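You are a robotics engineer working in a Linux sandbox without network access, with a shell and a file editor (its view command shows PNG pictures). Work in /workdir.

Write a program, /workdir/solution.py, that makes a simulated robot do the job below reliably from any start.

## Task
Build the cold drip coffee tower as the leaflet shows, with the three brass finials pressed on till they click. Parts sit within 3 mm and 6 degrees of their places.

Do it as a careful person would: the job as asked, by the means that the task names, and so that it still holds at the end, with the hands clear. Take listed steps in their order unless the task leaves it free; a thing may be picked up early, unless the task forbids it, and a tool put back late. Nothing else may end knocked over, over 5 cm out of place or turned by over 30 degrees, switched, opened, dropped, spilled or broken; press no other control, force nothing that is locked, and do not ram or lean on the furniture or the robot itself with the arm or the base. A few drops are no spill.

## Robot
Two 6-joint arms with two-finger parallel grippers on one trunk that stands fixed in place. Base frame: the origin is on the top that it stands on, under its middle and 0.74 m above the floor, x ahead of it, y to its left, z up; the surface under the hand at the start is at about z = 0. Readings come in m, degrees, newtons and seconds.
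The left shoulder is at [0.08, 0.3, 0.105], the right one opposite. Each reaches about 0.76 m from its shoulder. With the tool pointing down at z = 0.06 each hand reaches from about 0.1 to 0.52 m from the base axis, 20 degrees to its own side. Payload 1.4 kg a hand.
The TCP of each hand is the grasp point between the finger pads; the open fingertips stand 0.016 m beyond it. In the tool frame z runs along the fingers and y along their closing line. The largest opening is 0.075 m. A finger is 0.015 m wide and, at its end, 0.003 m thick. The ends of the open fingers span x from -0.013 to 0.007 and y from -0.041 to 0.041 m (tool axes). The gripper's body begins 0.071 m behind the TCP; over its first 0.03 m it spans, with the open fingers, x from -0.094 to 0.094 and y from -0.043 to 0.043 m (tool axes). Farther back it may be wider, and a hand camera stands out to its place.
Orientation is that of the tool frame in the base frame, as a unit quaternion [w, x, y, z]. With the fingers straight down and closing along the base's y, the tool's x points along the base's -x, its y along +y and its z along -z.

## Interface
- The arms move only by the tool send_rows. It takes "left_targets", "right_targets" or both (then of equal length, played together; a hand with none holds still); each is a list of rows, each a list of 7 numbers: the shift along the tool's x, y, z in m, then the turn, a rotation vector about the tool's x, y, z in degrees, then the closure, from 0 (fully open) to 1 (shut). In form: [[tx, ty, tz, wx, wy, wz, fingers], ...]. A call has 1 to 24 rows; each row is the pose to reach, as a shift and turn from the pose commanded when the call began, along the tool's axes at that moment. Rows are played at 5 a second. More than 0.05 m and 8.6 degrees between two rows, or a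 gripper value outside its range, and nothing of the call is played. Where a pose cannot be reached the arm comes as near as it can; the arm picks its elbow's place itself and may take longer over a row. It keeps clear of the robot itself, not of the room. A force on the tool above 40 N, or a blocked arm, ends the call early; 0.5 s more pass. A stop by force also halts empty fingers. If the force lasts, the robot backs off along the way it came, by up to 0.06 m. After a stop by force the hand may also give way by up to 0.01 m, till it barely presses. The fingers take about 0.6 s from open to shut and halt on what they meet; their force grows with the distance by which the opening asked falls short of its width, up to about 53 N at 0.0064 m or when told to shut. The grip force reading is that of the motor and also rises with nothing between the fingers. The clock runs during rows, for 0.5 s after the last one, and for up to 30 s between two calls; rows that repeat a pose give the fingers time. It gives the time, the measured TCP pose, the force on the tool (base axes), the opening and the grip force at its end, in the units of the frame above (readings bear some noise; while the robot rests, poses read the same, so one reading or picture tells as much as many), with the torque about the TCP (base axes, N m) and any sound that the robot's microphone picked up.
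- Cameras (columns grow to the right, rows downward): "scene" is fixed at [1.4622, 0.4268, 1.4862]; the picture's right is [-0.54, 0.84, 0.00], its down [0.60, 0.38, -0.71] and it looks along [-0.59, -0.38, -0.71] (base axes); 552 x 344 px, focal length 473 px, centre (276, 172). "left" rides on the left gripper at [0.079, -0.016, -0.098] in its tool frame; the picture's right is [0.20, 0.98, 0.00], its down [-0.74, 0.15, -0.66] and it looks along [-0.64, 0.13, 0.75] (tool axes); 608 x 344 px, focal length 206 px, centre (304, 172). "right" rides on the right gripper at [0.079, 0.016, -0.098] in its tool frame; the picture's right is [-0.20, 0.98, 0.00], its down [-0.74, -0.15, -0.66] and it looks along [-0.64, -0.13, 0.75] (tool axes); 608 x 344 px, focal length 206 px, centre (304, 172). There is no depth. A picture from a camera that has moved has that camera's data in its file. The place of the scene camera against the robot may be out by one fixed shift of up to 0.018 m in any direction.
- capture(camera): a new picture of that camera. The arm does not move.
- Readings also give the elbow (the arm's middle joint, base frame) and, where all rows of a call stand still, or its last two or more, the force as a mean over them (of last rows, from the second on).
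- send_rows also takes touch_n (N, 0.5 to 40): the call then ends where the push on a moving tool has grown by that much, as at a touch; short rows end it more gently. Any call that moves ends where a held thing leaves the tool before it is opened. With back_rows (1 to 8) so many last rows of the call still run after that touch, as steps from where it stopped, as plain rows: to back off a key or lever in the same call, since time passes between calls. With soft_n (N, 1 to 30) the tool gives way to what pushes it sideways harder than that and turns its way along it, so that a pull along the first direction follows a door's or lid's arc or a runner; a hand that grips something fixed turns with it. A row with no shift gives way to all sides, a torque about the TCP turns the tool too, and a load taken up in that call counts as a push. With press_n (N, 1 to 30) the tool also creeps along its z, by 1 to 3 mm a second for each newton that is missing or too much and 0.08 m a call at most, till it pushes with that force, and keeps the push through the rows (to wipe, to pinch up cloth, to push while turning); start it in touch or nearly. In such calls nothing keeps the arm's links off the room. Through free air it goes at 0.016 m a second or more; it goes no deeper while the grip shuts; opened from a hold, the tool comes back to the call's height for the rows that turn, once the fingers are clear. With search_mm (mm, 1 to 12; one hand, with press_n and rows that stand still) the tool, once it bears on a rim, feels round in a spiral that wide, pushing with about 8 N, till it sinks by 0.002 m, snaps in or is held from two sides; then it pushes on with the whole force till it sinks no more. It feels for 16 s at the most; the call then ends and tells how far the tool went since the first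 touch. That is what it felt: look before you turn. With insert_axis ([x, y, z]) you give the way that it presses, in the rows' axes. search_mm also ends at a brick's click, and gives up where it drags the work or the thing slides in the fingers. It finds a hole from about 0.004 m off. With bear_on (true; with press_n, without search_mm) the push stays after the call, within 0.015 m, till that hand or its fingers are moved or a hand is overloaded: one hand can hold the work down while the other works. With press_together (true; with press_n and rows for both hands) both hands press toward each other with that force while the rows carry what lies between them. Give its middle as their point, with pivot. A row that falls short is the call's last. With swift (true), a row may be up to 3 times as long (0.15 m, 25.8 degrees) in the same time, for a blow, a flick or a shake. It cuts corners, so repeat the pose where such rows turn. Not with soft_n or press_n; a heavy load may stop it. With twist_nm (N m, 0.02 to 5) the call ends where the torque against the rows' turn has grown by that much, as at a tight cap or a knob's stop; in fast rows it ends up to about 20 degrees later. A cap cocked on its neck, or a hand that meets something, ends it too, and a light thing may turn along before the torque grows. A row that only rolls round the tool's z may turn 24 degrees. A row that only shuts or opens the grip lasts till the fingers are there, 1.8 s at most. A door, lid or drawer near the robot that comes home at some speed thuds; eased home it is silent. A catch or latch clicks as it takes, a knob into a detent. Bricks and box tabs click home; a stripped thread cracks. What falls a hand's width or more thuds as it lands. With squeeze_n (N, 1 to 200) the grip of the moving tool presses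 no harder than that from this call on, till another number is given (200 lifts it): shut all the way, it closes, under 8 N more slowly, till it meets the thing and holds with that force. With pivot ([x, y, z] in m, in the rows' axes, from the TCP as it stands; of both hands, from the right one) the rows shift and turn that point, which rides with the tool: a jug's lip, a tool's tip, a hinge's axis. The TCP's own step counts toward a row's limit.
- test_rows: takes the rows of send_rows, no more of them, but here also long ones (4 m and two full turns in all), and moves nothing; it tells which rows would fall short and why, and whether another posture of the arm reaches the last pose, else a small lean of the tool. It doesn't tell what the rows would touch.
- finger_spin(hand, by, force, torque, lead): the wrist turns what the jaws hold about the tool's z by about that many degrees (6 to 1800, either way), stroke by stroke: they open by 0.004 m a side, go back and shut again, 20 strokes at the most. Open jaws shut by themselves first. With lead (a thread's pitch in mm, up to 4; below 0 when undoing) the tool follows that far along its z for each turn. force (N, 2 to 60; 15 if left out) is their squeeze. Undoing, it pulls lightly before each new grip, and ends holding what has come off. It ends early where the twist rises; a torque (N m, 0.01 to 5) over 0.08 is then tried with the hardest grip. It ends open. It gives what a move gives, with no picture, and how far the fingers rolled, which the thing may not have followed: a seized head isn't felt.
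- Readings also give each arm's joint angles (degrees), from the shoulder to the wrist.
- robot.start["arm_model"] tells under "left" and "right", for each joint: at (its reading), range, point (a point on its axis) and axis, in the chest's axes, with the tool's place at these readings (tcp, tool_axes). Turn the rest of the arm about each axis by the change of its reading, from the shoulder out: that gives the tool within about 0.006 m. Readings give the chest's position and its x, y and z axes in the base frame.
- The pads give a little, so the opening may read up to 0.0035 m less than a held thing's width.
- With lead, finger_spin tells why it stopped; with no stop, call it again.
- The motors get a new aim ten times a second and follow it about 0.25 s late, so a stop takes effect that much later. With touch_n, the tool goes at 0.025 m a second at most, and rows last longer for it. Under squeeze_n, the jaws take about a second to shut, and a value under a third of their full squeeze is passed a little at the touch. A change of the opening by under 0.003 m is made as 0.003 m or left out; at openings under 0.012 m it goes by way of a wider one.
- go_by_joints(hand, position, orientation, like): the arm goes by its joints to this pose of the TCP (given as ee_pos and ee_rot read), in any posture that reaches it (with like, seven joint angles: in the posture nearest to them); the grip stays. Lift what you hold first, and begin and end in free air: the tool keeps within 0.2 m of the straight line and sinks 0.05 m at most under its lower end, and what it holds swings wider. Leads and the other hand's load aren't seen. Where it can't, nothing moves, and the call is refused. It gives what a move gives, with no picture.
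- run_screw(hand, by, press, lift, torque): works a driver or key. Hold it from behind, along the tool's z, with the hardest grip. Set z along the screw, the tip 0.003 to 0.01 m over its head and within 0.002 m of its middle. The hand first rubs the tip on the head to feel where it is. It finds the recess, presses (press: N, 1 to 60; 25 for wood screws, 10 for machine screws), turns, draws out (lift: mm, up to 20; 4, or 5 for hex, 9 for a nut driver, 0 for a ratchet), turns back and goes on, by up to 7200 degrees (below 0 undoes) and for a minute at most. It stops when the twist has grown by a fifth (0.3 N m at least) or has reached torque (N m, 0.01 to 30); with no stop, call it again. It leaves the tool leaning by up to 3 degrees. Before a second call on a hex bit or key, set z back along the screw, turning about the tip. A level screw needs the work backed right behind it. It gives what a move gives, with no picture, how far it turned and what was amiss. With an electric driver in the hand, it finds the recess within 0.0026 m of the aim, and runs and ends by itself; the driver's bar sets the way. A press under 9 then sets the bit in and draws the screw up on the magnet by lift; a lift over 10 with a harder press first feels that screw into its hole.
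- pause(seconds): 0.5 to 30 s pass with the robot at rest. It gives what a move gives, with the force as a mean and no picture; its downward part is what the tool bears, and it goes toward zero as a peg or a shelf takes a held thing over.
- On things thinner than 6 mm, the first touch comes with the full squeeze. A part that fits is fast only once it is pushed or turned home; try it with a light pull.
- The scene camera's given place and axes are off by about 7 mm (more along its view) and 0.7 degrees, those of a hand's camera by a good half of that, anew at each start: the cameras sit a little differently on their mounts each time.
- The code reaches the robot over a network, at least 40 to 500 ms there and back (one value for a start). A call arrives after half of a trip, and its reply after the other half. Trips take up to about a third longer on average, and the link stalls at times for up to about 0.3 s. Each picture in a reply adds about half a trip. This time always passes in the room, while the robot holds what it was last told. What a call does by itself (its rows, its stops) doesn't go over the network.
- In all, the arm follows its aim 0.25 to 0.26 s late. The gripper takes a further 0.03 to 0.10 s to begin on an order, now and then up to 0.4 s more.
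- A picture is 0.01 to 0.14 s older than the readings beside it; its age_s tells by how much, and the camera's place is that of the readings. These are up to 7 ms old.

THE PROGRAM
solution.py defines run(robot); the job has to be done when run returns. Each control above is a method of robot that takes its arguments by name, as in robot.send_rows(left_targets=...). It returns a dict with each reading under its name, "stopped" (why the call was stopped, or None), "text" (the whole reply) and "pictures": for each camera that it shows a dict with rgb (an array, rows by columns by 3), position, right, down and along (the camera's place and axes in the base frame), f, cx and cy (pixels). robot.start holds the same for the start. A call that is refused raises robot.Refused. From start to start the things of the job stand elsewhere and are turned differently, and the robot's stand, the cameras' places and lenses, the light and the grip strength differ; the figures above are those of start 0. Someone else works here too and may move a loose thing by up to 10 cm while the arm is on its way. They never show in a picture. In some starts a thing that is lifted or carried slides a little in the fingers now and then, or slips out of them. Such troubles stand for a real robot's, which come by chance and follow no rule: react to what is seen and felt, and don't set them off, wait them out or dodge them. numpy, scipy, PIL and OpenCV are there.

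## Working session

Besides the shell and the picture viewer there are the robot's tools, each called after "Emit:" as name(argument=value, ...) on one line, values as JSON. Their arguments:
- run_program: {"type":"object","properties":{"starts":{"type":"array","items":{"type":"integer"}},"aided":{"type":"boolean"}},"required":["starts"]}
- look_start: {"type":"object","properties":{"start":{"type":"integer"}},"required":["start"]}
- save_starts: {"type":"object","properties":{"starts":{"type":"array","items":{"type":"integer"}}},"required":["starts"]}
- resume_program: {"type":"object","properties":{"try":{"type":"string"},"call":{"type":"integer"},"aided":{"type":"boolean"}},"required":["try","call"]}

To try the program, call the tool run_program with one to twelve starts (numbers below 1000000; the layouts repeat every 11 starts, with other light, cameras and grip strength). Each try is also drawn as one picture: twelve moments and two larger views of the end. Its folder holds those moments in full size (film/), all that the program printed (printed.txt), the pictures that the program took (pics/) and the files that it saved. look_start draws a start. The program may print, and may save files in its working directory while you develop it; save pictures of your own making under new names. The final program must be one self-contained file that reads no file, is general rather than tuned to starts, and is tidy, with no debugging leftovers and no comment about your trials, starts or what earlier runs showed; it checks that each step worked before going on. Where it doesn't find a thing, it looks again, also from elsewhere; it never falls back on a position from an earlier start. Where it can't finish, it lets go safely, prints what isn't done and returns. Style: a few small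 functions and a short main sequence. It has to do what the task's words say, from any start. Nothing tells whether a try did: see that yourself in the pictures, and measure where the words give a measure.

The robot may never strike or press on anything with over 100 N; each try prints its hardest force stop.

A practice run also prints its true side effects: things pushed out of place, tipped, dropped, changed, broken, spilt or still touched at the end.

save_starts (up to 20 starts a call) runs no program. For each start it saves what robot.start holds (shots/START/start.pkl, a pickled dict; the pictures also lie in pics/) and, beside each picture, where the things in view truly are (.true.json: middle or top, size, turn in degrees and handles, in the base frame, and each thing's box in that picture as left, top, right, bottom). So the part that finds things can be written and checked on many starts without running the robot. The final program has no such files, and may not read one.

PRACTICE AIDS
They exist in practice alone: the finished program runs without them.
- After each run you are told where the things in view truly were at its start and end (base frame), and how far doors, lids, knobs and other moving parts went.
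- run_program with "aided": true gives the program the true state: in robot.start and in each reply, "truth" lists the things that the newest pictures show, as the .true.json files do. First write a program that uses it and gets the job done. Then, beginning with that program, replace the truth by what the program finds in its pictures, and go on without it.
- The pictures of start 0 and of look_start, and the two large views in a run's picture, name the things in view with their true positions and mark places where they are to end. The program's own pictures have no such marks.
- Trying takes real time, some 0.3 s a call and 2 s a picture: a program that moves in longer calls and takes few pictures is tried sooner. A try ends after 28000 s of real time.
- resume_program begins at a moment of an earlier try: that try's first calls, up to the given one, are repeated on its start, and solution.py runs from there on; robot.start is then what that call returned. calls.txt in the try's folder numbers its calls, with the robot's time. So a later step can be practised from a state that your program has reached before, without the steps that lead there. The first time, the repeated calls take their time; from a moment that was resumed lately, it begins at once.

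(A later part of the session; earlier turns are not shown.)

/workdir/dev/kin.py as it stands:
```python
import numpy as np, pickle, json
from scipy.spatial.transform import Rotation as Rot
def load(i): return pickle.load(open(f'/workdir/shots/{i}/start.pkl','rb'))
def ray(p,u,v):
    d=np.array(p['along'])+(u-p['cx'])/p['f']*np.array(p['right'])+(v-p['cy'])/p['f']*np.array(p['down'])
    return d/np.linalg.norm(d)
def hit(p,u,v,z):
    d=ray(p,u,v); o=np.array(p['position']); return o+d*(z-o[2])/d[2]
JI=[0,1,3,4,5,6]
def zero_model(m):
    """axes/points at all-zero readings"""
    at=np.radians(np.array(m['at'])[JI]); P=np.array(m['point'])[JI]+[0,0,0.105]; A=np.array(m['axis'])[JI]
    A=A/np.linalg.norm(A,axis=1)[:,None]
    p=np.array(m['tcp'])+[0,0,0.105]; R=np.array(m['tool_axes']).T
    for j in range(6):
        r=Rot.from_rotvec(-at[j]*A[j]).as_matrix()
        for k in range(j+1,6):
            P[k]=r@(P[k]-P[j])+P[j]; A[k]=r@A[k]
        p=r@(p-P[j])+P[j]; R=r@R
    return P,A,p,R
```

```bash
cd /workdir; cat > dev/base0.py <<'EOF'
import numpy as np, pickle, time
from scipy.spatial.transform import Rotation as Rot
np.set_printoptions(precision=4, suppress=True, linewidth=200)
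LIM = np.array([[-148, 173], [-88, 118], [2, 175], [-88, 88], [2, 178], [-118, 118]], float)
def rx(a): return Rot.from_euler('x', a, degrees=True).as_matrix()
def ry(a): return Rot.from_euler('y', a, degrees=True).as_matrix()
def rz(a): return Rot.from_euler('z', a, degrees=True).as_matrix()
SIDE = {'right': 1, 'left': -1}
def fk(hand, q, links=False):
    s = SIDE[hand]
    R = rz(s*q[0]); p = np.array([0.06, -0.3*s, 0.105]) + R@[0.02, 0, 0]; L=[p]
    R = R@ry(q[1]); p = p + R@[0, 0, 0.264]; L.append(p)
    R = R@ry(q[2]); p = p + R@[-0.06, 0, 0.245]; L.append(p)
    R = R@ry(q[3]); p = p + R@[0, 0, 0.074]; L.append(p)
    R = R@rx(s*q[4])@ry(q[5])@rx(-90*s); p = p + R@[0.044, 0, 0.1664]
    return (p, R, L) if links else (p, R)
def ik(hand, p, R):
    s = SIDE[hand]
    w = np.asarray(p) - R@[0.044, 0, 0.1664] - [0.06, -0.3*s, 0.105]
    best=None
    for flip in (0,180):
        a = (np.degrees(np.arctan2(w[1], w[0]))+flip+180)%360-180
        M = rz(-a)@R@rx(90*s)
        q5 = np.degrees(np.arccos(np.clip(M[1, 1], -1, 1)))
        th = np.degrees(np.arctan2(s*M[0, 1], s*M[2, 1]))
        if th < -90: th += 360
        q6 = np.degrees(np.arctan2(s*M[1, 0], -s*M[1, 2]))
        j = rz(-a)@w - [0.02, 0, 0] - ry(th)@[0, 0, 0.074]
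        l1, l2 = 0.264, np.hypot(0.06, 0.245)
        c = (j@j - l1*l1 - l2*l2)/(2*l1*l2)
        if abs(c) > 1: continue
        e = np.arccos(c)
        q2 = np.degrees(np.arctan2(j[0], j[2]) - np.arctan2(l2*np.sin(e), l1 + l2*np.cos(e)))
        q3 = np.degrees(e + np.arctan2(0.06, 0.245))
        q = np.array([s*a, q2, q3, th - q2 - q3, q5, q6])
        m = min((q-LIM[:,0]).min(), (LIM[:,1]-q).min(), np.degrees(e)-10)
        if best is None or m>best[1]: best=(q,m)
    return best if best else (None,-999)
def tool(yaw, tilt):
    """fingers tilted by tilt from straight down toward heading yaw; camera on the low side"""
    return rz(yaw)@ry(180 - tilt)
CAMP = {'right': np.array([0.079, 0.016, -0.098]), 'left': np.array([0.079, -0.016, -0.098])}
def _cam(s):
    r=np.array([-0.2*s,0.98,0]); a=np.array([-0.643,-0.131*s,0.754]); r/=np.linalg.norm(r); a-=r*(r@a); a/=np.linalg.norm(a)
    return np.stack([r,np.cross(a,r),a],1)
CAMR = {h:_cam(s) for h,s in SIDE.items()}
class Bot:
    def __init__(s, robot):
        s.robot = robot; s.r = robot.start; s.log=[('start',{},robot.start)]
        s.cmd = {h: s.pose(h) for h in SIDE}; s.grip = {h: 0.0 for h in SIDE}
    def call(s, name, **kw):
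        t=time.time()
        r = getattr(s.robot, name)(**kw)
        s.log.append((name, kw, r, {h:s.cmd[h] for h in SIDE}))
        if 'right_ee_pos' in r: s.r = r
        return r
    def pose(s, h):
        return np.array(s.r[h+'_ee_pos']), Rot.from_quat(s.r[h+'_ee_rot'], scalar_first=True).as_matrix()
    def q(s,h): return np.array(s.r[h+'_joint angles'])[[0,1,3,4,5,6]]
    def play(s, h, poses, grip=None, **kw):
        if grip is not None: s.grip[h]=grip
        for i in range(0, len(poses), 24):
            p0, R0 = s.cmd[h]
            rows = [[*map(float,R0.T@(p-p0)), *map(float,Rot.from_matrix(R0.T@R).as_rotvec(degrees=True)), s.grip[h]] for p, R in poses[i:i+24]]
            s.cmd[h] = poses[i:i+24][-1]
            r = s.call('send_rows', **{h+'_targets': rows}, **kw)
            if r['stopped']:
                print('STOP', r['stopped']); s.cmd[h]=s.pose(h); break
        return r
    def line(s, h, p, R=None, step=0.035, hold=0, **kw):
        p0, R0 = s.cmd[h]; R = R0 if R is None else R; p=np.asarray(p,float)
        w = Rot.from_matrix(R0.T@R).as_rotvec()
        n = int(max(1, np.ceil(np.linalg.norm(p-p0)/step), np.ceil(np.degrees(np.linalg.norm(w))/7)))
        return s.play(h, [(p0+(p-p0)*k/n, R0@Rot.from_rotvec(w*k/n).as_matrix()) for k in range(1, n+1)]+[(p,R)]*hold, **kw)
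    def joints(s, h, p, R, **kw):
        q0,_ = ik(h, *s.cmd[h]); q1,m = ik(h, p, R); assert m>0, (q1,m)
        for n in range(1,200):
            P=[fk(h,q0+(q1-q0)*k/n) for k in range(n+1)]
            if all(np.linalg.norm(a[0]-b[0])<0.045 and Rot.from_matrix(a[1].T@b[1]).magnitude()<np.radians(8) for a,b in zip(P,P[1:])): break
        return s.play(h,P[1:],**kw)
    def pic(s,c): return s.call('capture',camera=c)['pictures'][c]
    def save(s): pickle.dump(s.log,open('log.pkl','wb'))
def view(h, cam, at, rolls=range(-180,180,10)):
    cam=np.array(cam,float); a=np.array(at)-cam; a/=np.linalg.norm(a); r=np.cross(a,[0,0,1.]); r/=np.linalg.norm(r)
    out=[]
    for roll in rolls:
        R=np.stack([r,np.cross(a,r),a],1)@rz(roll)@CAMR[h].T; p=cam-R@CAMP[h]
        q,m=ik(h,p,R); out.append((m,roll,p,R,q))
    return sorted(out,key=lambda o:-o[0])
EOF
python3 -c "
import sys; sys.path.insert(0,'dev')
from base0 import *
import kin
d=kin.load(0)
for h in SIDE:
    q=np.array(d[h+'_joint angles'])[[0,1,3,4,5,6]]; p,R=fk(h,q); print(p,d[h+'_ee_pos'],Rot.from_matrix(R).as_quat(scalar_first=True),d[h+'_ee_rot'],ik(h,p,R))
    q=np.array([30,10,80,20,50,-70.]); print(ik(h,*fk(h,q)))
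    pc=d['pictures'][h]; R=Rot.from_quat(d[h+'_ee_rot'],scalar_first=True).as_matrix()
    print(R.T@(pc['position']-np.array(d[h+'_ee_pos'])), R.T@np.stack([pc['right'],pc['down'],pc['along']],1), CAMR[h])
d=kin.load(3); p=d['pictures']['scene']
print(kin.hit(p,97,603-344,0),kin.hit(p,196,528-344,0))
for y in (-0.52,-0.65,-0.78):
  for z in (0.16,0.24):
    o=view('right',[0.22-0.4*(z-0.16),y,z+0.03],[0.06-0.4*(z-0.16),y,z-0.06])
    for x in o[:2]: print(y,z,x[0],x[1],x[2],x[4])
"

```

```text
[ 0.3984 -0.2965  0.1184] [0.3986, -0.2965, 0.1191] [-0.0149 -0.0008  0.9999  0.0025] [-0.014, -0.001, 1.0, 0.003] (array([ 0.4, 26.5, 73.6, 81.6, 89.7,  0.3]), np.float64(6.40000000000002))
(array([ 30.,  10.,  80.,  20.,  50., -70.]), np.float64(47.999999999999986))
[ 0.0779  0.0155 -0.098 ] [[-0.2036 -0.7391 -0.6421]
 [ 0.9791 -0.1514 -0.1361]
 [ 0.0034 -0.6564  0.7544]] [[-0.2    -0.7391 -0.6432]
 [ 0.9798 -0.1508 -0.1313]
 [ 0.     -0.6565  0.7543]]
[0.3968 0.2968 0.1071] [0.3968, 0.2969, 0.1072] [-0.0114 -0.      0.9999 -0.0017] [-0.011, 0.0, 1.0, -0.002] (array([ 0.4, 25.6, 77.4, 78.3, 89.8,  0.4]), np.float64(9.700000000000017))
(array([ 30.,  10.,  80.,  20.,  50., -70.]), np.float64(47.999999999999986))
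[ 0.0792 -0.0156 -0.0975] [[ 0.2033 -0.739  -0.6423]
 [ 0.9791  0.1542  0.1325]
 [ 0.0011 -0.6558  0.7549]] [[ 0.2    -0.7391 -0.6432]
 [ 0.9798  0.1508  0.1313]
 [ 0.     -0.6565  0.7543]]
[ 0.0737 -0.7755  0.    ] [ 0.029  -0.3826  0.    ]
-0.52 0.16 10.420248882543547 -170 [ 0.1111 -0.5207  0.1248] [-71.9625 -12.4738 114.7118  77.5798 111.0422 102.8874]
-0.52 0.16 6.9135527203631 -160 [ 0.1111 -0.5213  0.125 ] [-69.1416 -18.7834 120.2507  73.281  114.3112 111.0864]
-0.52 0.24 5.165830603110976 -150 [ 0.0789 -0.5219  0.2052] [-75.4024 -24.6233 107.3879  82.8342 116.6939 109.1171]
-0.52 0.24 0.4605104125970598 -160 [ 0.0791 -0.5213  0.205 ] [-78.4513 -18.3741 101.5158  87.5395 113.1273 100.9979]
-0.65 0.16 15.973288975965929 -160 [ 0.1111 -0.6513  0.125 ] [-77.4937   7.6118  96.6538  66.8208 113.2791 102.0267]
-0.65 0.16 12.565538516158966 -170 [ 0.1111 -0.6507  0.1248] [-78.7347  14.4058  87.3818  75.4345 110.867   95.6375]
-0.65 0.24 14.14570390238707 -150 [ 0.0789 -0.6519  0.2052] [-81.8548   1.2575  87.4824  73.8543 114.9235 102.2236]
-0.65 0.24 9.175123645545526 -140 [ 0.0787 -0.6524  0.2055] [-79.9572  -5.0967  96.7518  65.2949 118.5674 108.8249]
-0.78 0.16 13.887160789163374 -150 [ 0.1109 -0.7819  0.1252] [-80.067   30.1244  68.7994  64.4745 115.4464 104.1128]
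-0.78 0.16 9.710541341492416 -160 [ 0.1111 -0.7813  0.125 ] [-81.1087  39.1829  52.1027  78.2895 112.6716  98.1559]
-0.78 0.24 12.531515509532923 -140 [ 0.0787 -0.7824  0.2055] [-83.1997  24.3888  62.1712  68.8184 117.2567 105.4685]
-0.78 0.24 6.659925308468047 -130 [ 0.0785 -0.7828  0.2059] [-81.7208  17.255   76.0957  56.2477 121.2178 111.3401]
```

```bash
cd /workdir; cat > dev/e1.py <<'EOF'
def run(robot):
    b=Bot(robot); h='right'
    r=b.line(h,[0.38,-0.3,0.27],tool(0,30))
    print(r['text']); print(r.keys())
    b.pic('right')
    for y,x,z,dx,dz in [(-0.70,0.20,0.27,-0.16,-0.11),(-0.70,0.13,0.25,-0.16,-0.11),(-0.60,0.12,0.25,-0.16,-0.11),(-0.52,0.11,0.25,-0.16,-0.11),(-0.52,0.14,0.19,-0.16,-0.11),(-0.60,0.145,0.19,-0.16,-0.11),(-0.70,0.155,0.19,-0.16,-0.11)]:
        o=view(h,[x,y,z],[x+dx,y,z+dz])[0]
        print(o[0],o[1],o[2],o[4])
        r=b.joints(h,o[2],o[3])
        print('err',b.pose(h)[0]-o[2], b.q(h)-o[4], r['time_s'], list(r['pictures']))
        b.pic('right')
    b.save()
EOF
cat dev/base0.py dev/e1.py > solution.py
```

```text
(no output)
```

Emit:
run_program(starts=[3], aided=true)

```text
start 3: the program ran to its end; ended at 14 s after 16 calls; force stops 0; side effects: none; picture: runs/003_start3/film.png
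truly, at the start (base frame, m): tower base middle [0.24, -0.267, 0.012], turned 101.0 degrees; drip dish middle [0.398, -0.137, 0.008], turned 84.0 degrees; white funnel middle [0.183, -0.113, 0.012], turned 79.0 degrees; pale post middle [0.359, -0.615, 0.091], turned 86.0 degrees; dark post middle [0.356, -0.664, 0.091], turned 86.0 degrees; pale post middle [0.31, -0.611, 0.091], turned 86.0 degrees; dark post middle [0.306, -0.661, 0.091], turned 86.0 degrees; pale post middle [0.26, -0.607, 0.091], turned 86.0 degrees; dark post middle [0.256, -0.657, 0.091], turned 86.0 degrees; tower shelf middle [0.411, -0.471, 0.006], turned 96.0 degrees; tower shelf middle [0.217, -0.481, 0.006], turned 90.0 degrees; coffee cylinder middle [0.391, 0.05, 0.048], turned 94.0 degrees; red spreader middle [0.146, 0.017, 0.01], turned 101.0 degrees; water globe middle [0.4, 0.15, 0.049], turned 82.0 degrees; globe lid middle [0.144, 0.107, 0.009], turned 63.0 degrees; drip needle middle [0.208, -0.655, 0.065], turned 86.0 degrees
truly, at the end (base frame, m): tower base middle [0.24, -0.267, 0.012], turned 101.0 degrees; drip dish middle [0.398, -0.137, 0.008], turned 84.0 degrees; small carafe middle [0.294, -0.092, 0.044], turned 98.0 degrees; white funnel middle [0.183, -0.113, 0.012], turned 79.0 degrees; pale post middle [0.359, -0.615, 0.091], turned 86.0 degrees; dark post middle [0.356, -0.664, 0.091], turned 86.0 degrees; pale post middle [0.31, -0.611, 0.091], turned 86.0 degrees; dark post middle [0.306, -0.661, 0.091], turned 86.0 degrees; pale post middle [0.26, -0.607, 0.091], turned 86.0 degrees; dark post middle [0.256, -0.657, 0.091], turned 86.0 degrees; tower shelf middle [0.411, -0.471, 0.006], turned 96.0 degrees; tower shelf middle [0.217, -0.481, 0.006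], turned 90.0 degrees; coffee cylinder middle [0.391, 0.05, 0.048], turned 94.0 degrees; steel filter middle [0.298, 0.016, 0.031], turned 107.0 degrees; red spreader middle [0.146, 0.017, 0.01], turned 101.0 degrees; water globe middle [0.4, 0.15, 0.049], turned 82.0 degrees
.2966, 0.1098]
left_ee_rot: [-0.01, 0.002, 1.0, -0.002]
left_ft_force: [-0.2, 1.1, 0.2]
left_ft_torque: [0.01, -0.03, 0.0]
left_opening: 0.075
left_grip_force: 0.1
left_joint angles: [0.4, 25.7, 0.0, 76.6, 78.8, 89.7, 0.3]
left_elbow: [0.1951, 0.299, 0.3429]
right_ee_pos: [0.3798, -0.2992, 0.2675]
right_ee_rot: [0.258, -0.001, 0.966, 0.0]
right_ft_force: [-1.6, -0.2, -3.3]
right_ft_torque: [0.07, -0.06, -0.03]
right_opening: 0.075
right_grip_force: 0.0
right_joint angles: [0.2, 0.3, 0.0, 72.8, 77.0, 90.2, 0.1]
right_elbow: [0.0809, -0.3, 0.369]
right joints allow a turn about the tool's z of: [120.0, -120.0]
chest position: [0.0, -0.0002, 0.1049]
chest axes: [[1.0, 0.0, 0.0], [0.0, 1.0, 0.0], [0.0, 0.0, 1.0]]
dict_keys(['stopped', 'text', 'time_s', 'left_ee_pos', 'left_ee_rot', 'left_ft_force', 'left_ft_torque', 'left_opening', 'left_grip_force', 'left_joint angles', 'left_elbow', 'right_ee_pos', 'right_ee_rot', 'right_ft_force', 'right_ft_torque', 'right_opening', 'right_grip_force', 'right_joint angles', 'right_elbow', "right joints allow a turn about the tool's z of", 'chest position', 'chest axes', 'truth', 'pictures'])
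14.663577662409907 -150 [ 0.0972 -0.7019  0.1957] [-82.3891  11.9889  77.3561  72.9675 109.8976 103.3364]
err [-0.001   0.0007  0.0018] [-0.3109 -0.2889  0.1439 -0.0675 -0.3976 -0.3364] 7.0 []
24.14362700658731 -150 [ 0.0272 -0.7019  0.1757] [-94.1812   9.4717  85.3757  63.8564 105.9486  91.6536]
err [-0.0016 -0.0004  0.0007] [-0.3188  0.2283 -0.3757  0.2436 -0.3486 -0.1536] 8.1 []
24.744816756010437 -150 [ 0.0172 -0.6019  0.1757] [-98.287  -12.22   106.6335  63.2552 104.4222  87.7039]
err [-0.0005 -0.0014  0.0004] [ 0.187   0.22   -0.1335 -0.0552  0.3778  0.2961] 9.4 []
25.828942583547885 -140 [ 0.007  -0.5224  0.176 ] [-105.2608  -36.3485  123.6829   62.1711  102.3419   87.2792]
err [-0.0003  0.0001  0.0005] [ 0.4608  0.1485 -0.1829  0.3289  0.7581  0.6208] 10.5 []
27.44234003482832 -150 [ 0.0372 -0.5219  0.1157] [-95.3144 -31.9521 132.2259  58.1326 105.5342  90.5577]
err [-0.0007 -0.0002  0.0019] [-0.4856  0.0521 -0.3259  0.2674 -0.3342 -0.0577] 11.7 []
29.066491335312634 -160 [ 0.0423 -0.6013  0.1154] [-93.2277  -6.249  112.9585  58.9335 105.0126  86.8324]
err [ 0.0004 -0.0001  0.0002] [-0.0723 -0.451   0.4415 -0.5335 -0.3126 -0.1324] 12.7 []
26.48081894294745 -160 [ 0.0523 -0.7013  0.1154] [-90.7496  15.6938  89.0885  61.5192 105.6134  89.3251]
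err [-0.0011  0.0008  0.0015] [-0.2504 -0.3938  0.3115 -0.2192 -0.2134 -0.4251] 14.1 []
```

```bash
cd /workdir; ls -R runs/003_start3 | head -70; cat runs/003_start3/calls.txt; cat > dev/mont.py <<'EOF'
import cv2, numpy as np, sys
def mont(ims,cols=2,scale=1.0,out='/workdir/v/a.png',labels=None):
    ims=[cv2.imread(i) if isinstance(i,str) else np.ascontiguousarray(i[...,::-1]) for i in ims]
    ims=[cv2.resize(i,None,fx=scale,fy=scale,interpolation=cv2.INTER_CUBIC if scale>=1 else cv2.INTER_AREA) for i in ims]
    H=max(i.shape[0] for i in ims); W=max(i.shape[1] for i in ims)
    rows=(len(ims)+cols-1)//cols
    M=np.zeros((rows*H,cols*W,3),np.uint8)
    for k,i in enumerate(ims):
        if labels: cv2.putText(i,str(labels[k]),(3,14),0,0.5,(0,255,255),1)
        M[k//cols*H:k//cols*H+i.shape[0],k%cols*W:k%cols*W+i.shape[1]]=i
    cv2.imwrite(out,M)
if __name__=='__main__':
    import os
    mont(sys.argv[3:],int(sys.argv[1]),float(sys.argv[2]),labels=[os.path.basename(f) for f in sys.argv[3:]])
EOF
python3 dev/mont.py 2 1.3 runs/003_start3/pics/0[01][1-9]_right.png runs/003_start3/pics/010_right.png
```

```text
runs/003_start3:
calls.txt
film
film.png
log.pkl
pics
printed.txt
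solution.py

runs/003_start3/film:
00_0s.png
01_0s.png
02_7s.png
03_7s.png
04_7s.png
05_7s.png
06_13s.png
07_13s.png
08_13s.png
09_13s.png
10_14s.png
11_14s.png

runs/003_start3/pics:
000_left.json
000_left.png
000_right.json
000_right.png
000_scene.json
000_scene.png
002_right.json
002_right.png
005_right.json
005_right.png
007_right.json
007_right.png
009_right.json
009_right.png
011_right.json
011_right.png
013_right.json
013_right.png
016_right.json
016_right.png
018_right.json
018_right.png
1 1.6 s send_rows
2 1.6 s capture
3 7.0 s send_rows
4 7.1 s capture
5 8.1 s send_rows
6 8.2 s capture
7 9.4 s send_rows
8 9.5 s capture
9 10.5 s send_rows
10 10.5 s capture
11 11.7 s send_rows
12 11.7 s capture
13 12.7 s send_rows
14 12.8 s capture
15 14.1 s send_rows
16 14.1 s capture
[ WARN:0@0.061] global loadsave.cpp:275 findDecoder imread_('runs/003_start3/pics/010_right.png'): can't open/read file: check file path/integrity
Traceback (most recent call last):
  File "/workdir/dev/mont.py", line 14, in <module>
    mont(sys.argv[3:],int(sys.argv[1]),float(sys.argv[2]),labels=[os.path.basename(f) for f in sys.argv[3:]])
    ~~~~^^^^^^^^^^^^^^^^^^^^^^^^^^^^^^^^^^^^^^^^^^^^^^^^^^^^^^^^^^^^^^^^^^^^^^^^^^^^^^^^^^^^^^^^^^^^^^^^^^^^^
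  File "/workdir/dev/mont.py", line 4, in mont
    ims=[cv2.resize(i,None,fx=scale,fy=scale,interpolation=cv2.INTER_CUBIC if scale>=1 else cv2.INTER_AREA) for i in ims]
         ~~~~~~~~~~^^^^^^^^^^^^^^^^^^^^^^^^^^^^^^^^^^^^^^^^^^^^^^^^^^^^^^^^^^^^^^^^^^^^^^^^^^^^^^^^^^^^^^^^
cv2.error: OpenCV(4.12.0) /io/opencv/modules/imgproc/src/resize.cpp:4208: error: (-215:Assertion failed) !ssize.empty() in function 'resize'
```

View /workdir/v/a.png

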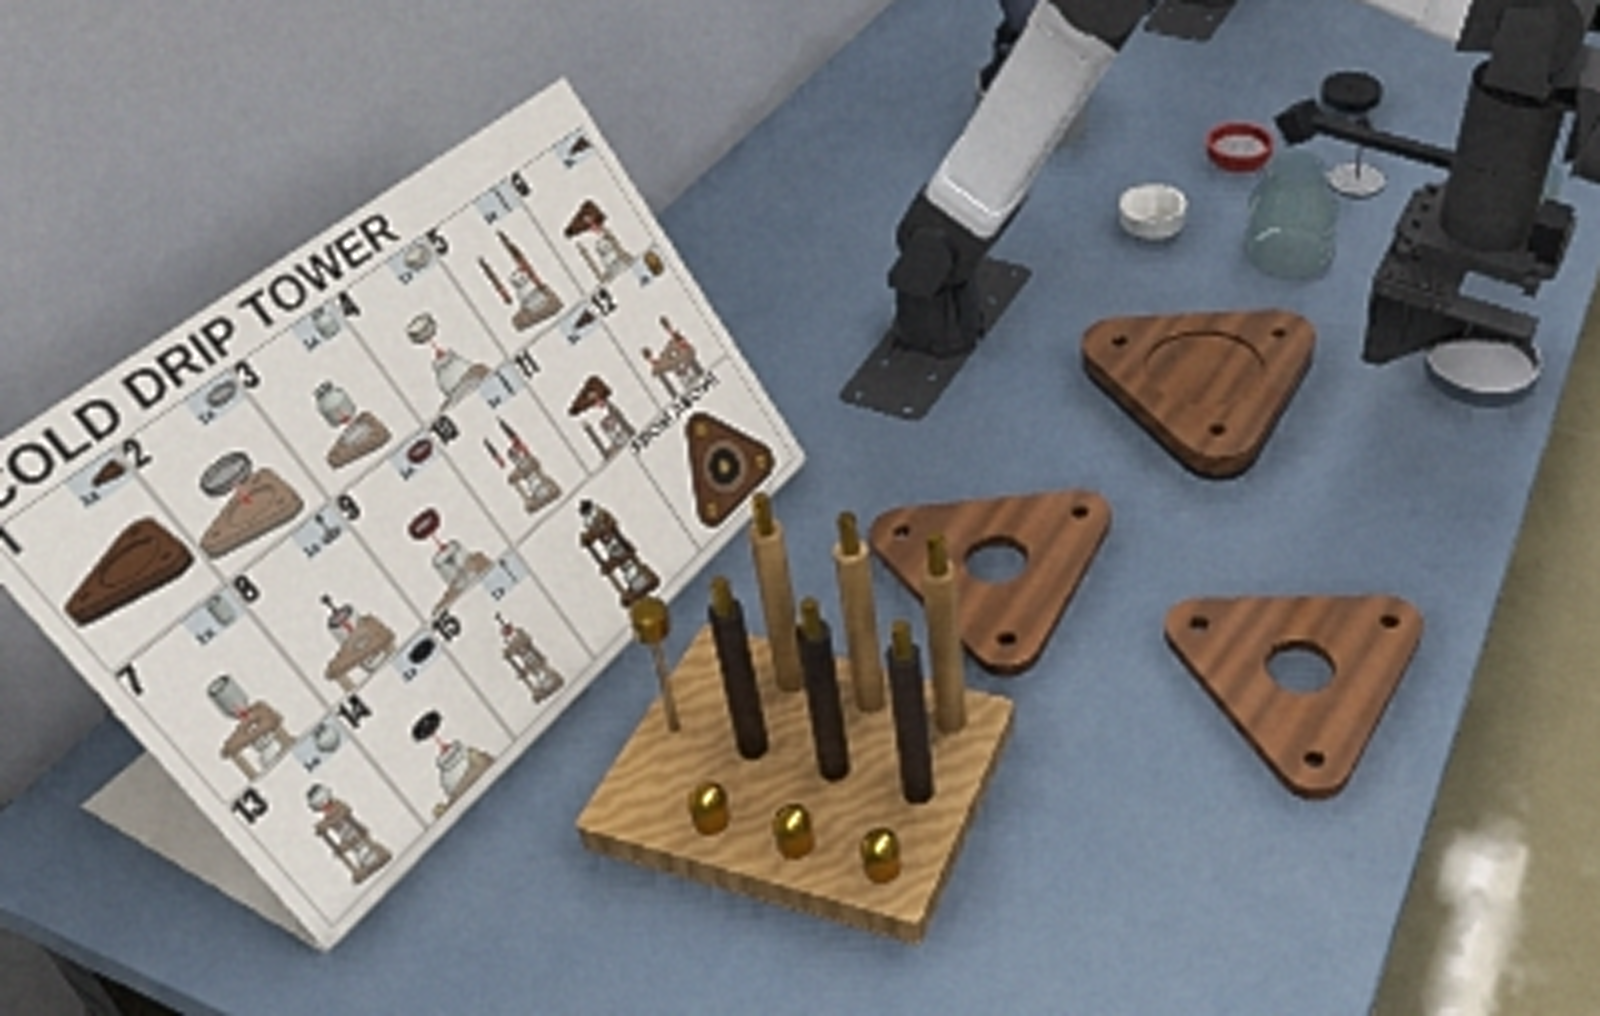

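```bash
cd /workdir; python3 dev/mont.py 2 1.3 $(ls runs/003_start3/pics/0*_right.png | tail -8)
```

```text
(no output)
```

View /workdir/v/a.png

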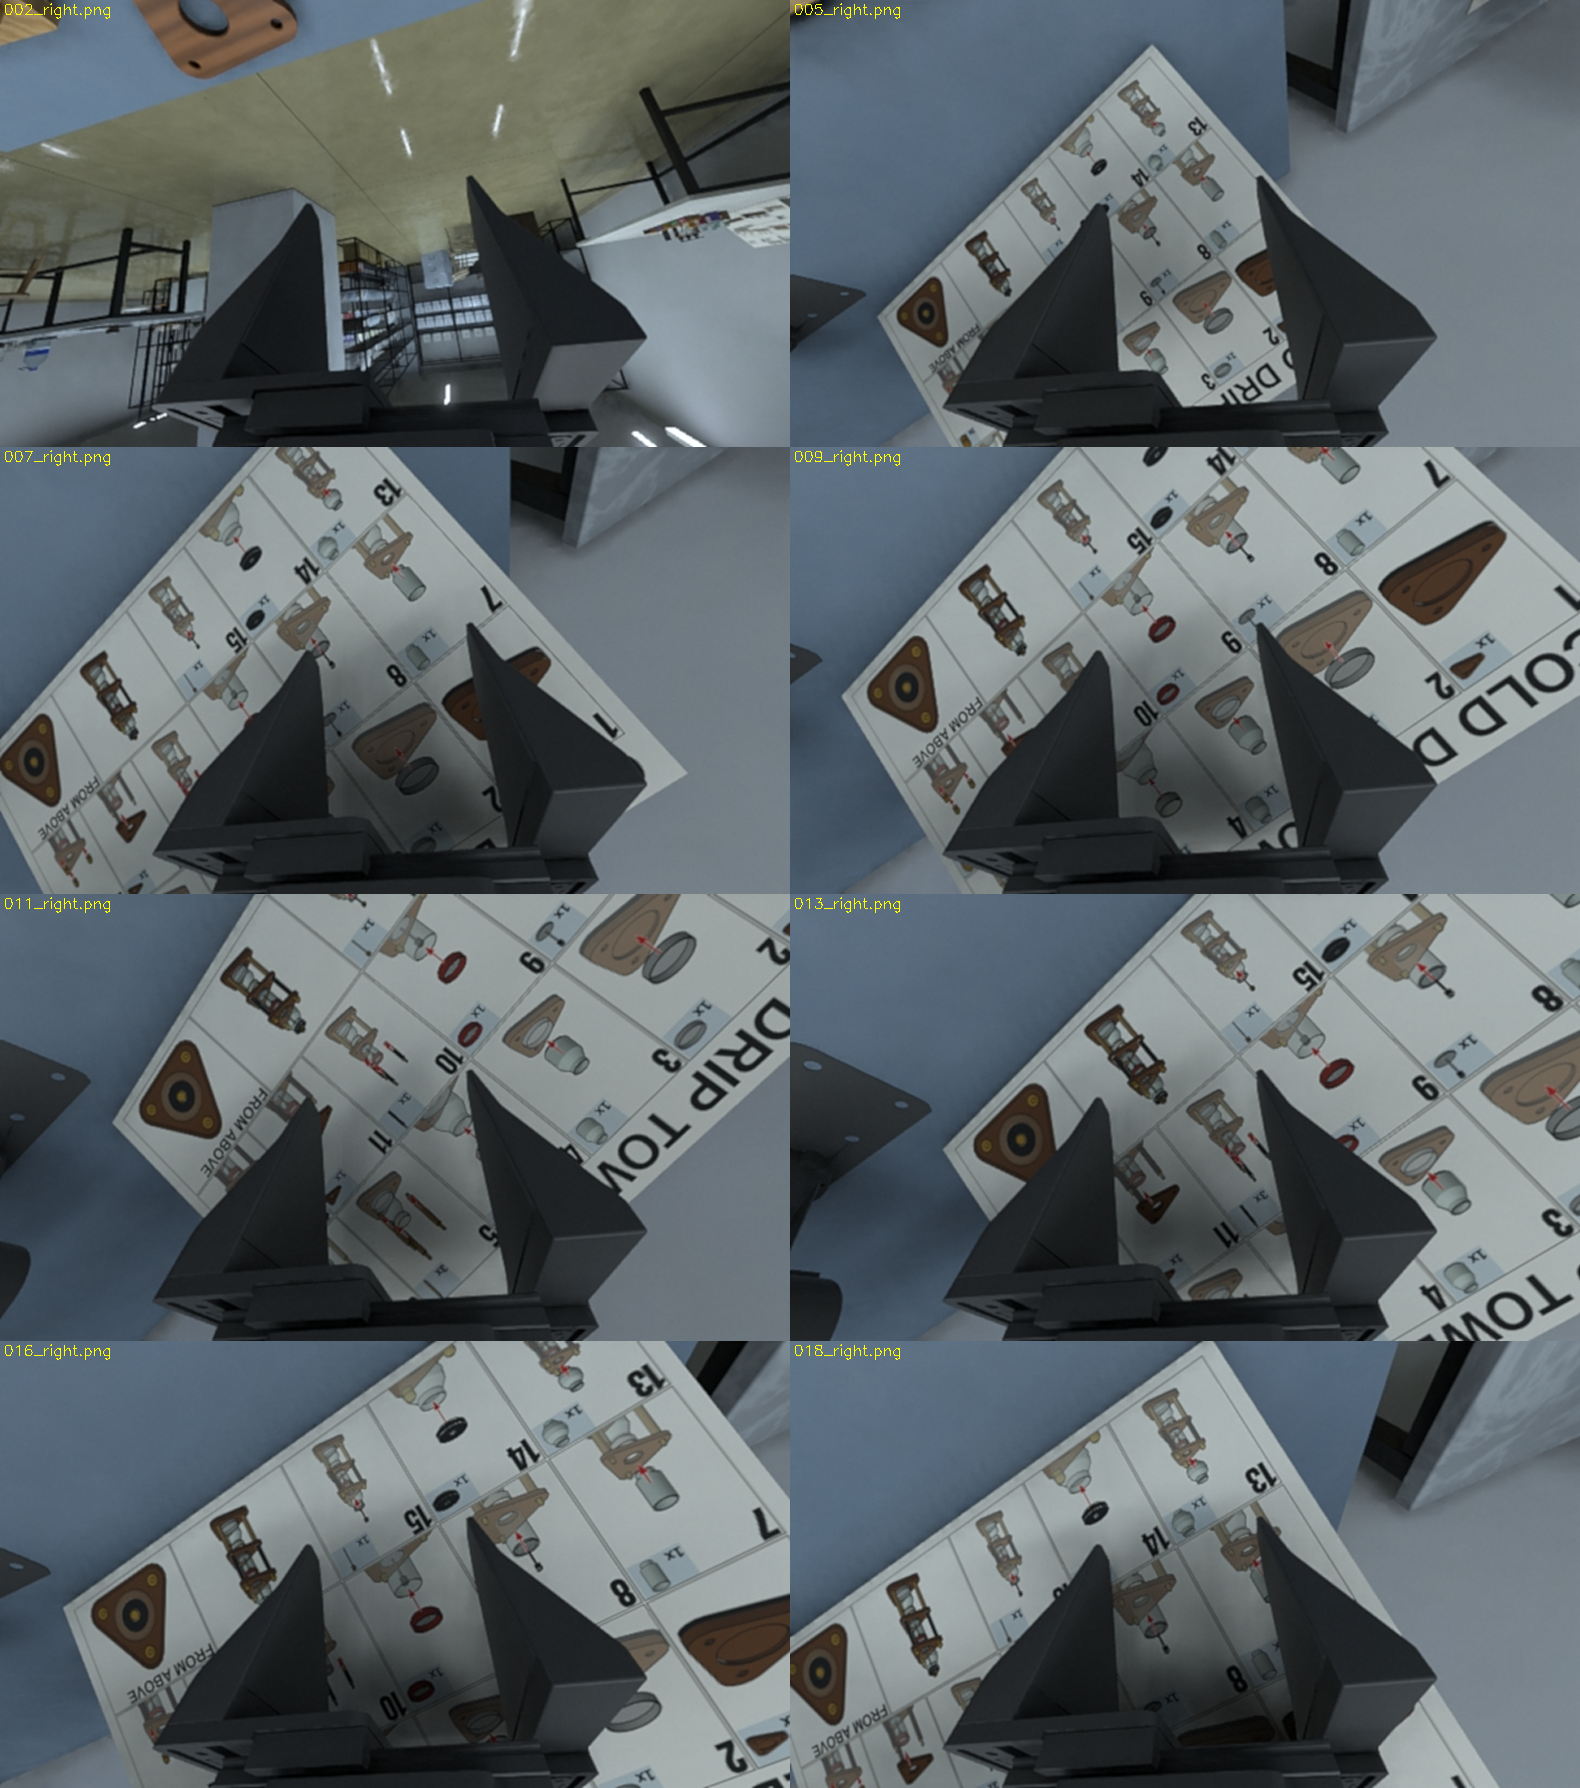

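```bash
cd /workdir; python3 -c "
import sys; sys.path.insert(0,'dev')
from base0 import *
import kin, cv2
from mont import mont
for i in range(11):
  d=kin.load(i)
  for h in SIDE:
    pc=d['pictures'][h]; R=Rot.from_quat(d[h+'_ee_rot'],scalar_first=True).as_matrix()
    print(i,h,R.T@(pc['position']-np.array(d[h+'_ee_pos'])), (R.T@np.stack([pc['right'],pc['along']],1)).T.ravel(),pc['f'],pc['cx'],pc['cy'],pc['rgb'].shape)
mont([kin.load(i)['pictures']['right']['rgb'] for i in range(11)],3,0.85,out='v/b.png')
ims=[]
for n,a in (('009',-135),('011',-128),('013',-135),('016',-145)):
    im=cv2.imread(f'runs/003_start3/pics/{n}_right.png')
    M=cv2.getRotationMatrix2D((304,140),a,2.2); M[:,2]+=[500-304,400-140]
    ims.append(cv2.convertScaleAbs(cv2.warpAffine(im,M,(1000,800),flags=cv2.INTER_CUBIC),alpha=1.5)[...,::-1])
mont(ims,2,0.9)
"
```

```text
0 right [ 0.0779  0.0155 -0.098 ] [-0.2036  0.9791  0.0034 -0.6421 -0.1361  0.7544] 206.2 304.0 172.0 (344, 608, 3)
0 left [ 0.0792 -0.0156 -0.0975] [ 0.2033  0.9791  0.0011 -0.6423  0.1325  0.7549] 206.2 304.0 172.0 (344, 608, 3)
1 right [ 0.0769  0.017  -0.0984] [-0.202   0.9794  0.0019 -0.6438 -0.1343  0.7533] 206.2 304.0 172.0 (344, 608, 3)
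1 left [ 0.0794 -0.0167 -0.0969] [ 0.2036  0.979   0.0011 -0.6435  0.1329  0.7538] 206.2 304.0 172.0 (344, 608, 3)
2 right [ 0.0796  0.0156 -0.0982] [-0.204   0.9789 -0.0001 -0.6439 -0.1342  0.7533] 206.2 304.0 172.0 (344, 608, 3)
2 left [ 0.078  -0.0155 -0.0978] [ 0.2019  0.9794 -0.0005 -0.6433  0.133   0.7541] 206.2 304.0 172.0 (344, 608, 3)
3 right [ 0.0787  0.0175 -0.0983] [-0.2042  0.9789  0.0007 -0.6425 -0.1346  0.7543] 206.2 304.0 172.0 (344, 608, 3)
3 left [ 0.0784 -0.0172 -0.0976] [ 0.2028  0.9792 -0.0007 -0.642   0.1335  0.7551] 206.2 304.0 172.0 (344, 608, 3)
4 right [ 0.0798  0.0161 -0.0984] [-0.202   0.9794 -0.0012 -0.6421 -0.1316  0.7552] 206.2 304.0 172.0 (344, 608, 3)
4 left [ 0.0775 -0.0162 -0.0974] [ 0.2031  0.9791 -0.0026 -0.6423  0.1351  0.7544] 206.2 304.0 172.0 (344, 608, 3)
5 right [ 0.0787  0.0177 -0.098 ] [-0.2035  0.9791 -0.     -0.6436 -0.1337  0.7535] 206.2 304.0 172.0 (344, 608, 3)
5 left [ 0.0784 -0.0173 -0.0973] [ 0.2031  0.9792 -0.0015 -0.6442  0.1348  0.7529] 206.2 304.0 172.0 (344, 608, 3)
6 right [ 0.0795  0.0173 -0.0983] [-0.2021  0.9794  0.0006 -0.6427 -0.1331  0.7545] 206.2 304.0 172.0 (344, 608, 3)
6 left [ 0.0775 -0.0172 -0.0976] [ 0.2029  0.9792 -0.0019 -0.642   0.1346  0.7547] 206.2 304.0 172.0 (344, 608, 3)
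7 right [ 0.0793  0.0172 -0.0984] [-0.2032  0.9791 -0.0006 -0.6441 -0.1332  0.7533] 206.2 304.0 172.0 (344, 608, 3)
7 left [ 0.0779 -0.0166 -0.0977] [ 0.2014  0.9795 -0.0009 -0.643   0.133   0.7543] 206.2 304.0 172.0 (344, 608, 3)
8 right [ 0.0797  0.0152 -0.0983] [-0.2016  0.9794 -0.0003 -0.6435 -0.1322  0.7539] 206.2 304.0 172.0 (344, 608, 3)
8 left [ 0.0777 -0.0153 -0.0975] [ 0.2052  0.9787 -0.     -0.6414  0.1345  0.7553] 206.2 304.0 172.0 (344, 608, 3)
9 right [ 0.0796  0.015  -0.0985] [-0.2034  0.9791  0.0001 -0.6439 -0.1338  0.7533] 206.2 304.0 172.0 (344, 608, 3)
9 left [ 0.0785 -0.0151 -0.0972] [ 0.2033  0.9791  0.0006 -0.6443  0.1334  0.753 ] 206.2 304.0 172.0 (344, 608, 3)
10 right [ 0.0795  0.0164 -0.0986] [-0.2016  0.9795  0.0024 -0.6422 -0.134   0.7548] 206.2 304.0 172.0 (344, 608, 3)
10 left [ 0.0777 -0.0158 -0.0975] [ 0.204   0.9789 -0.0007 -0.642   0.1343  0.7549] 206.2 304.0 172.0 (344, 608, 3)
```

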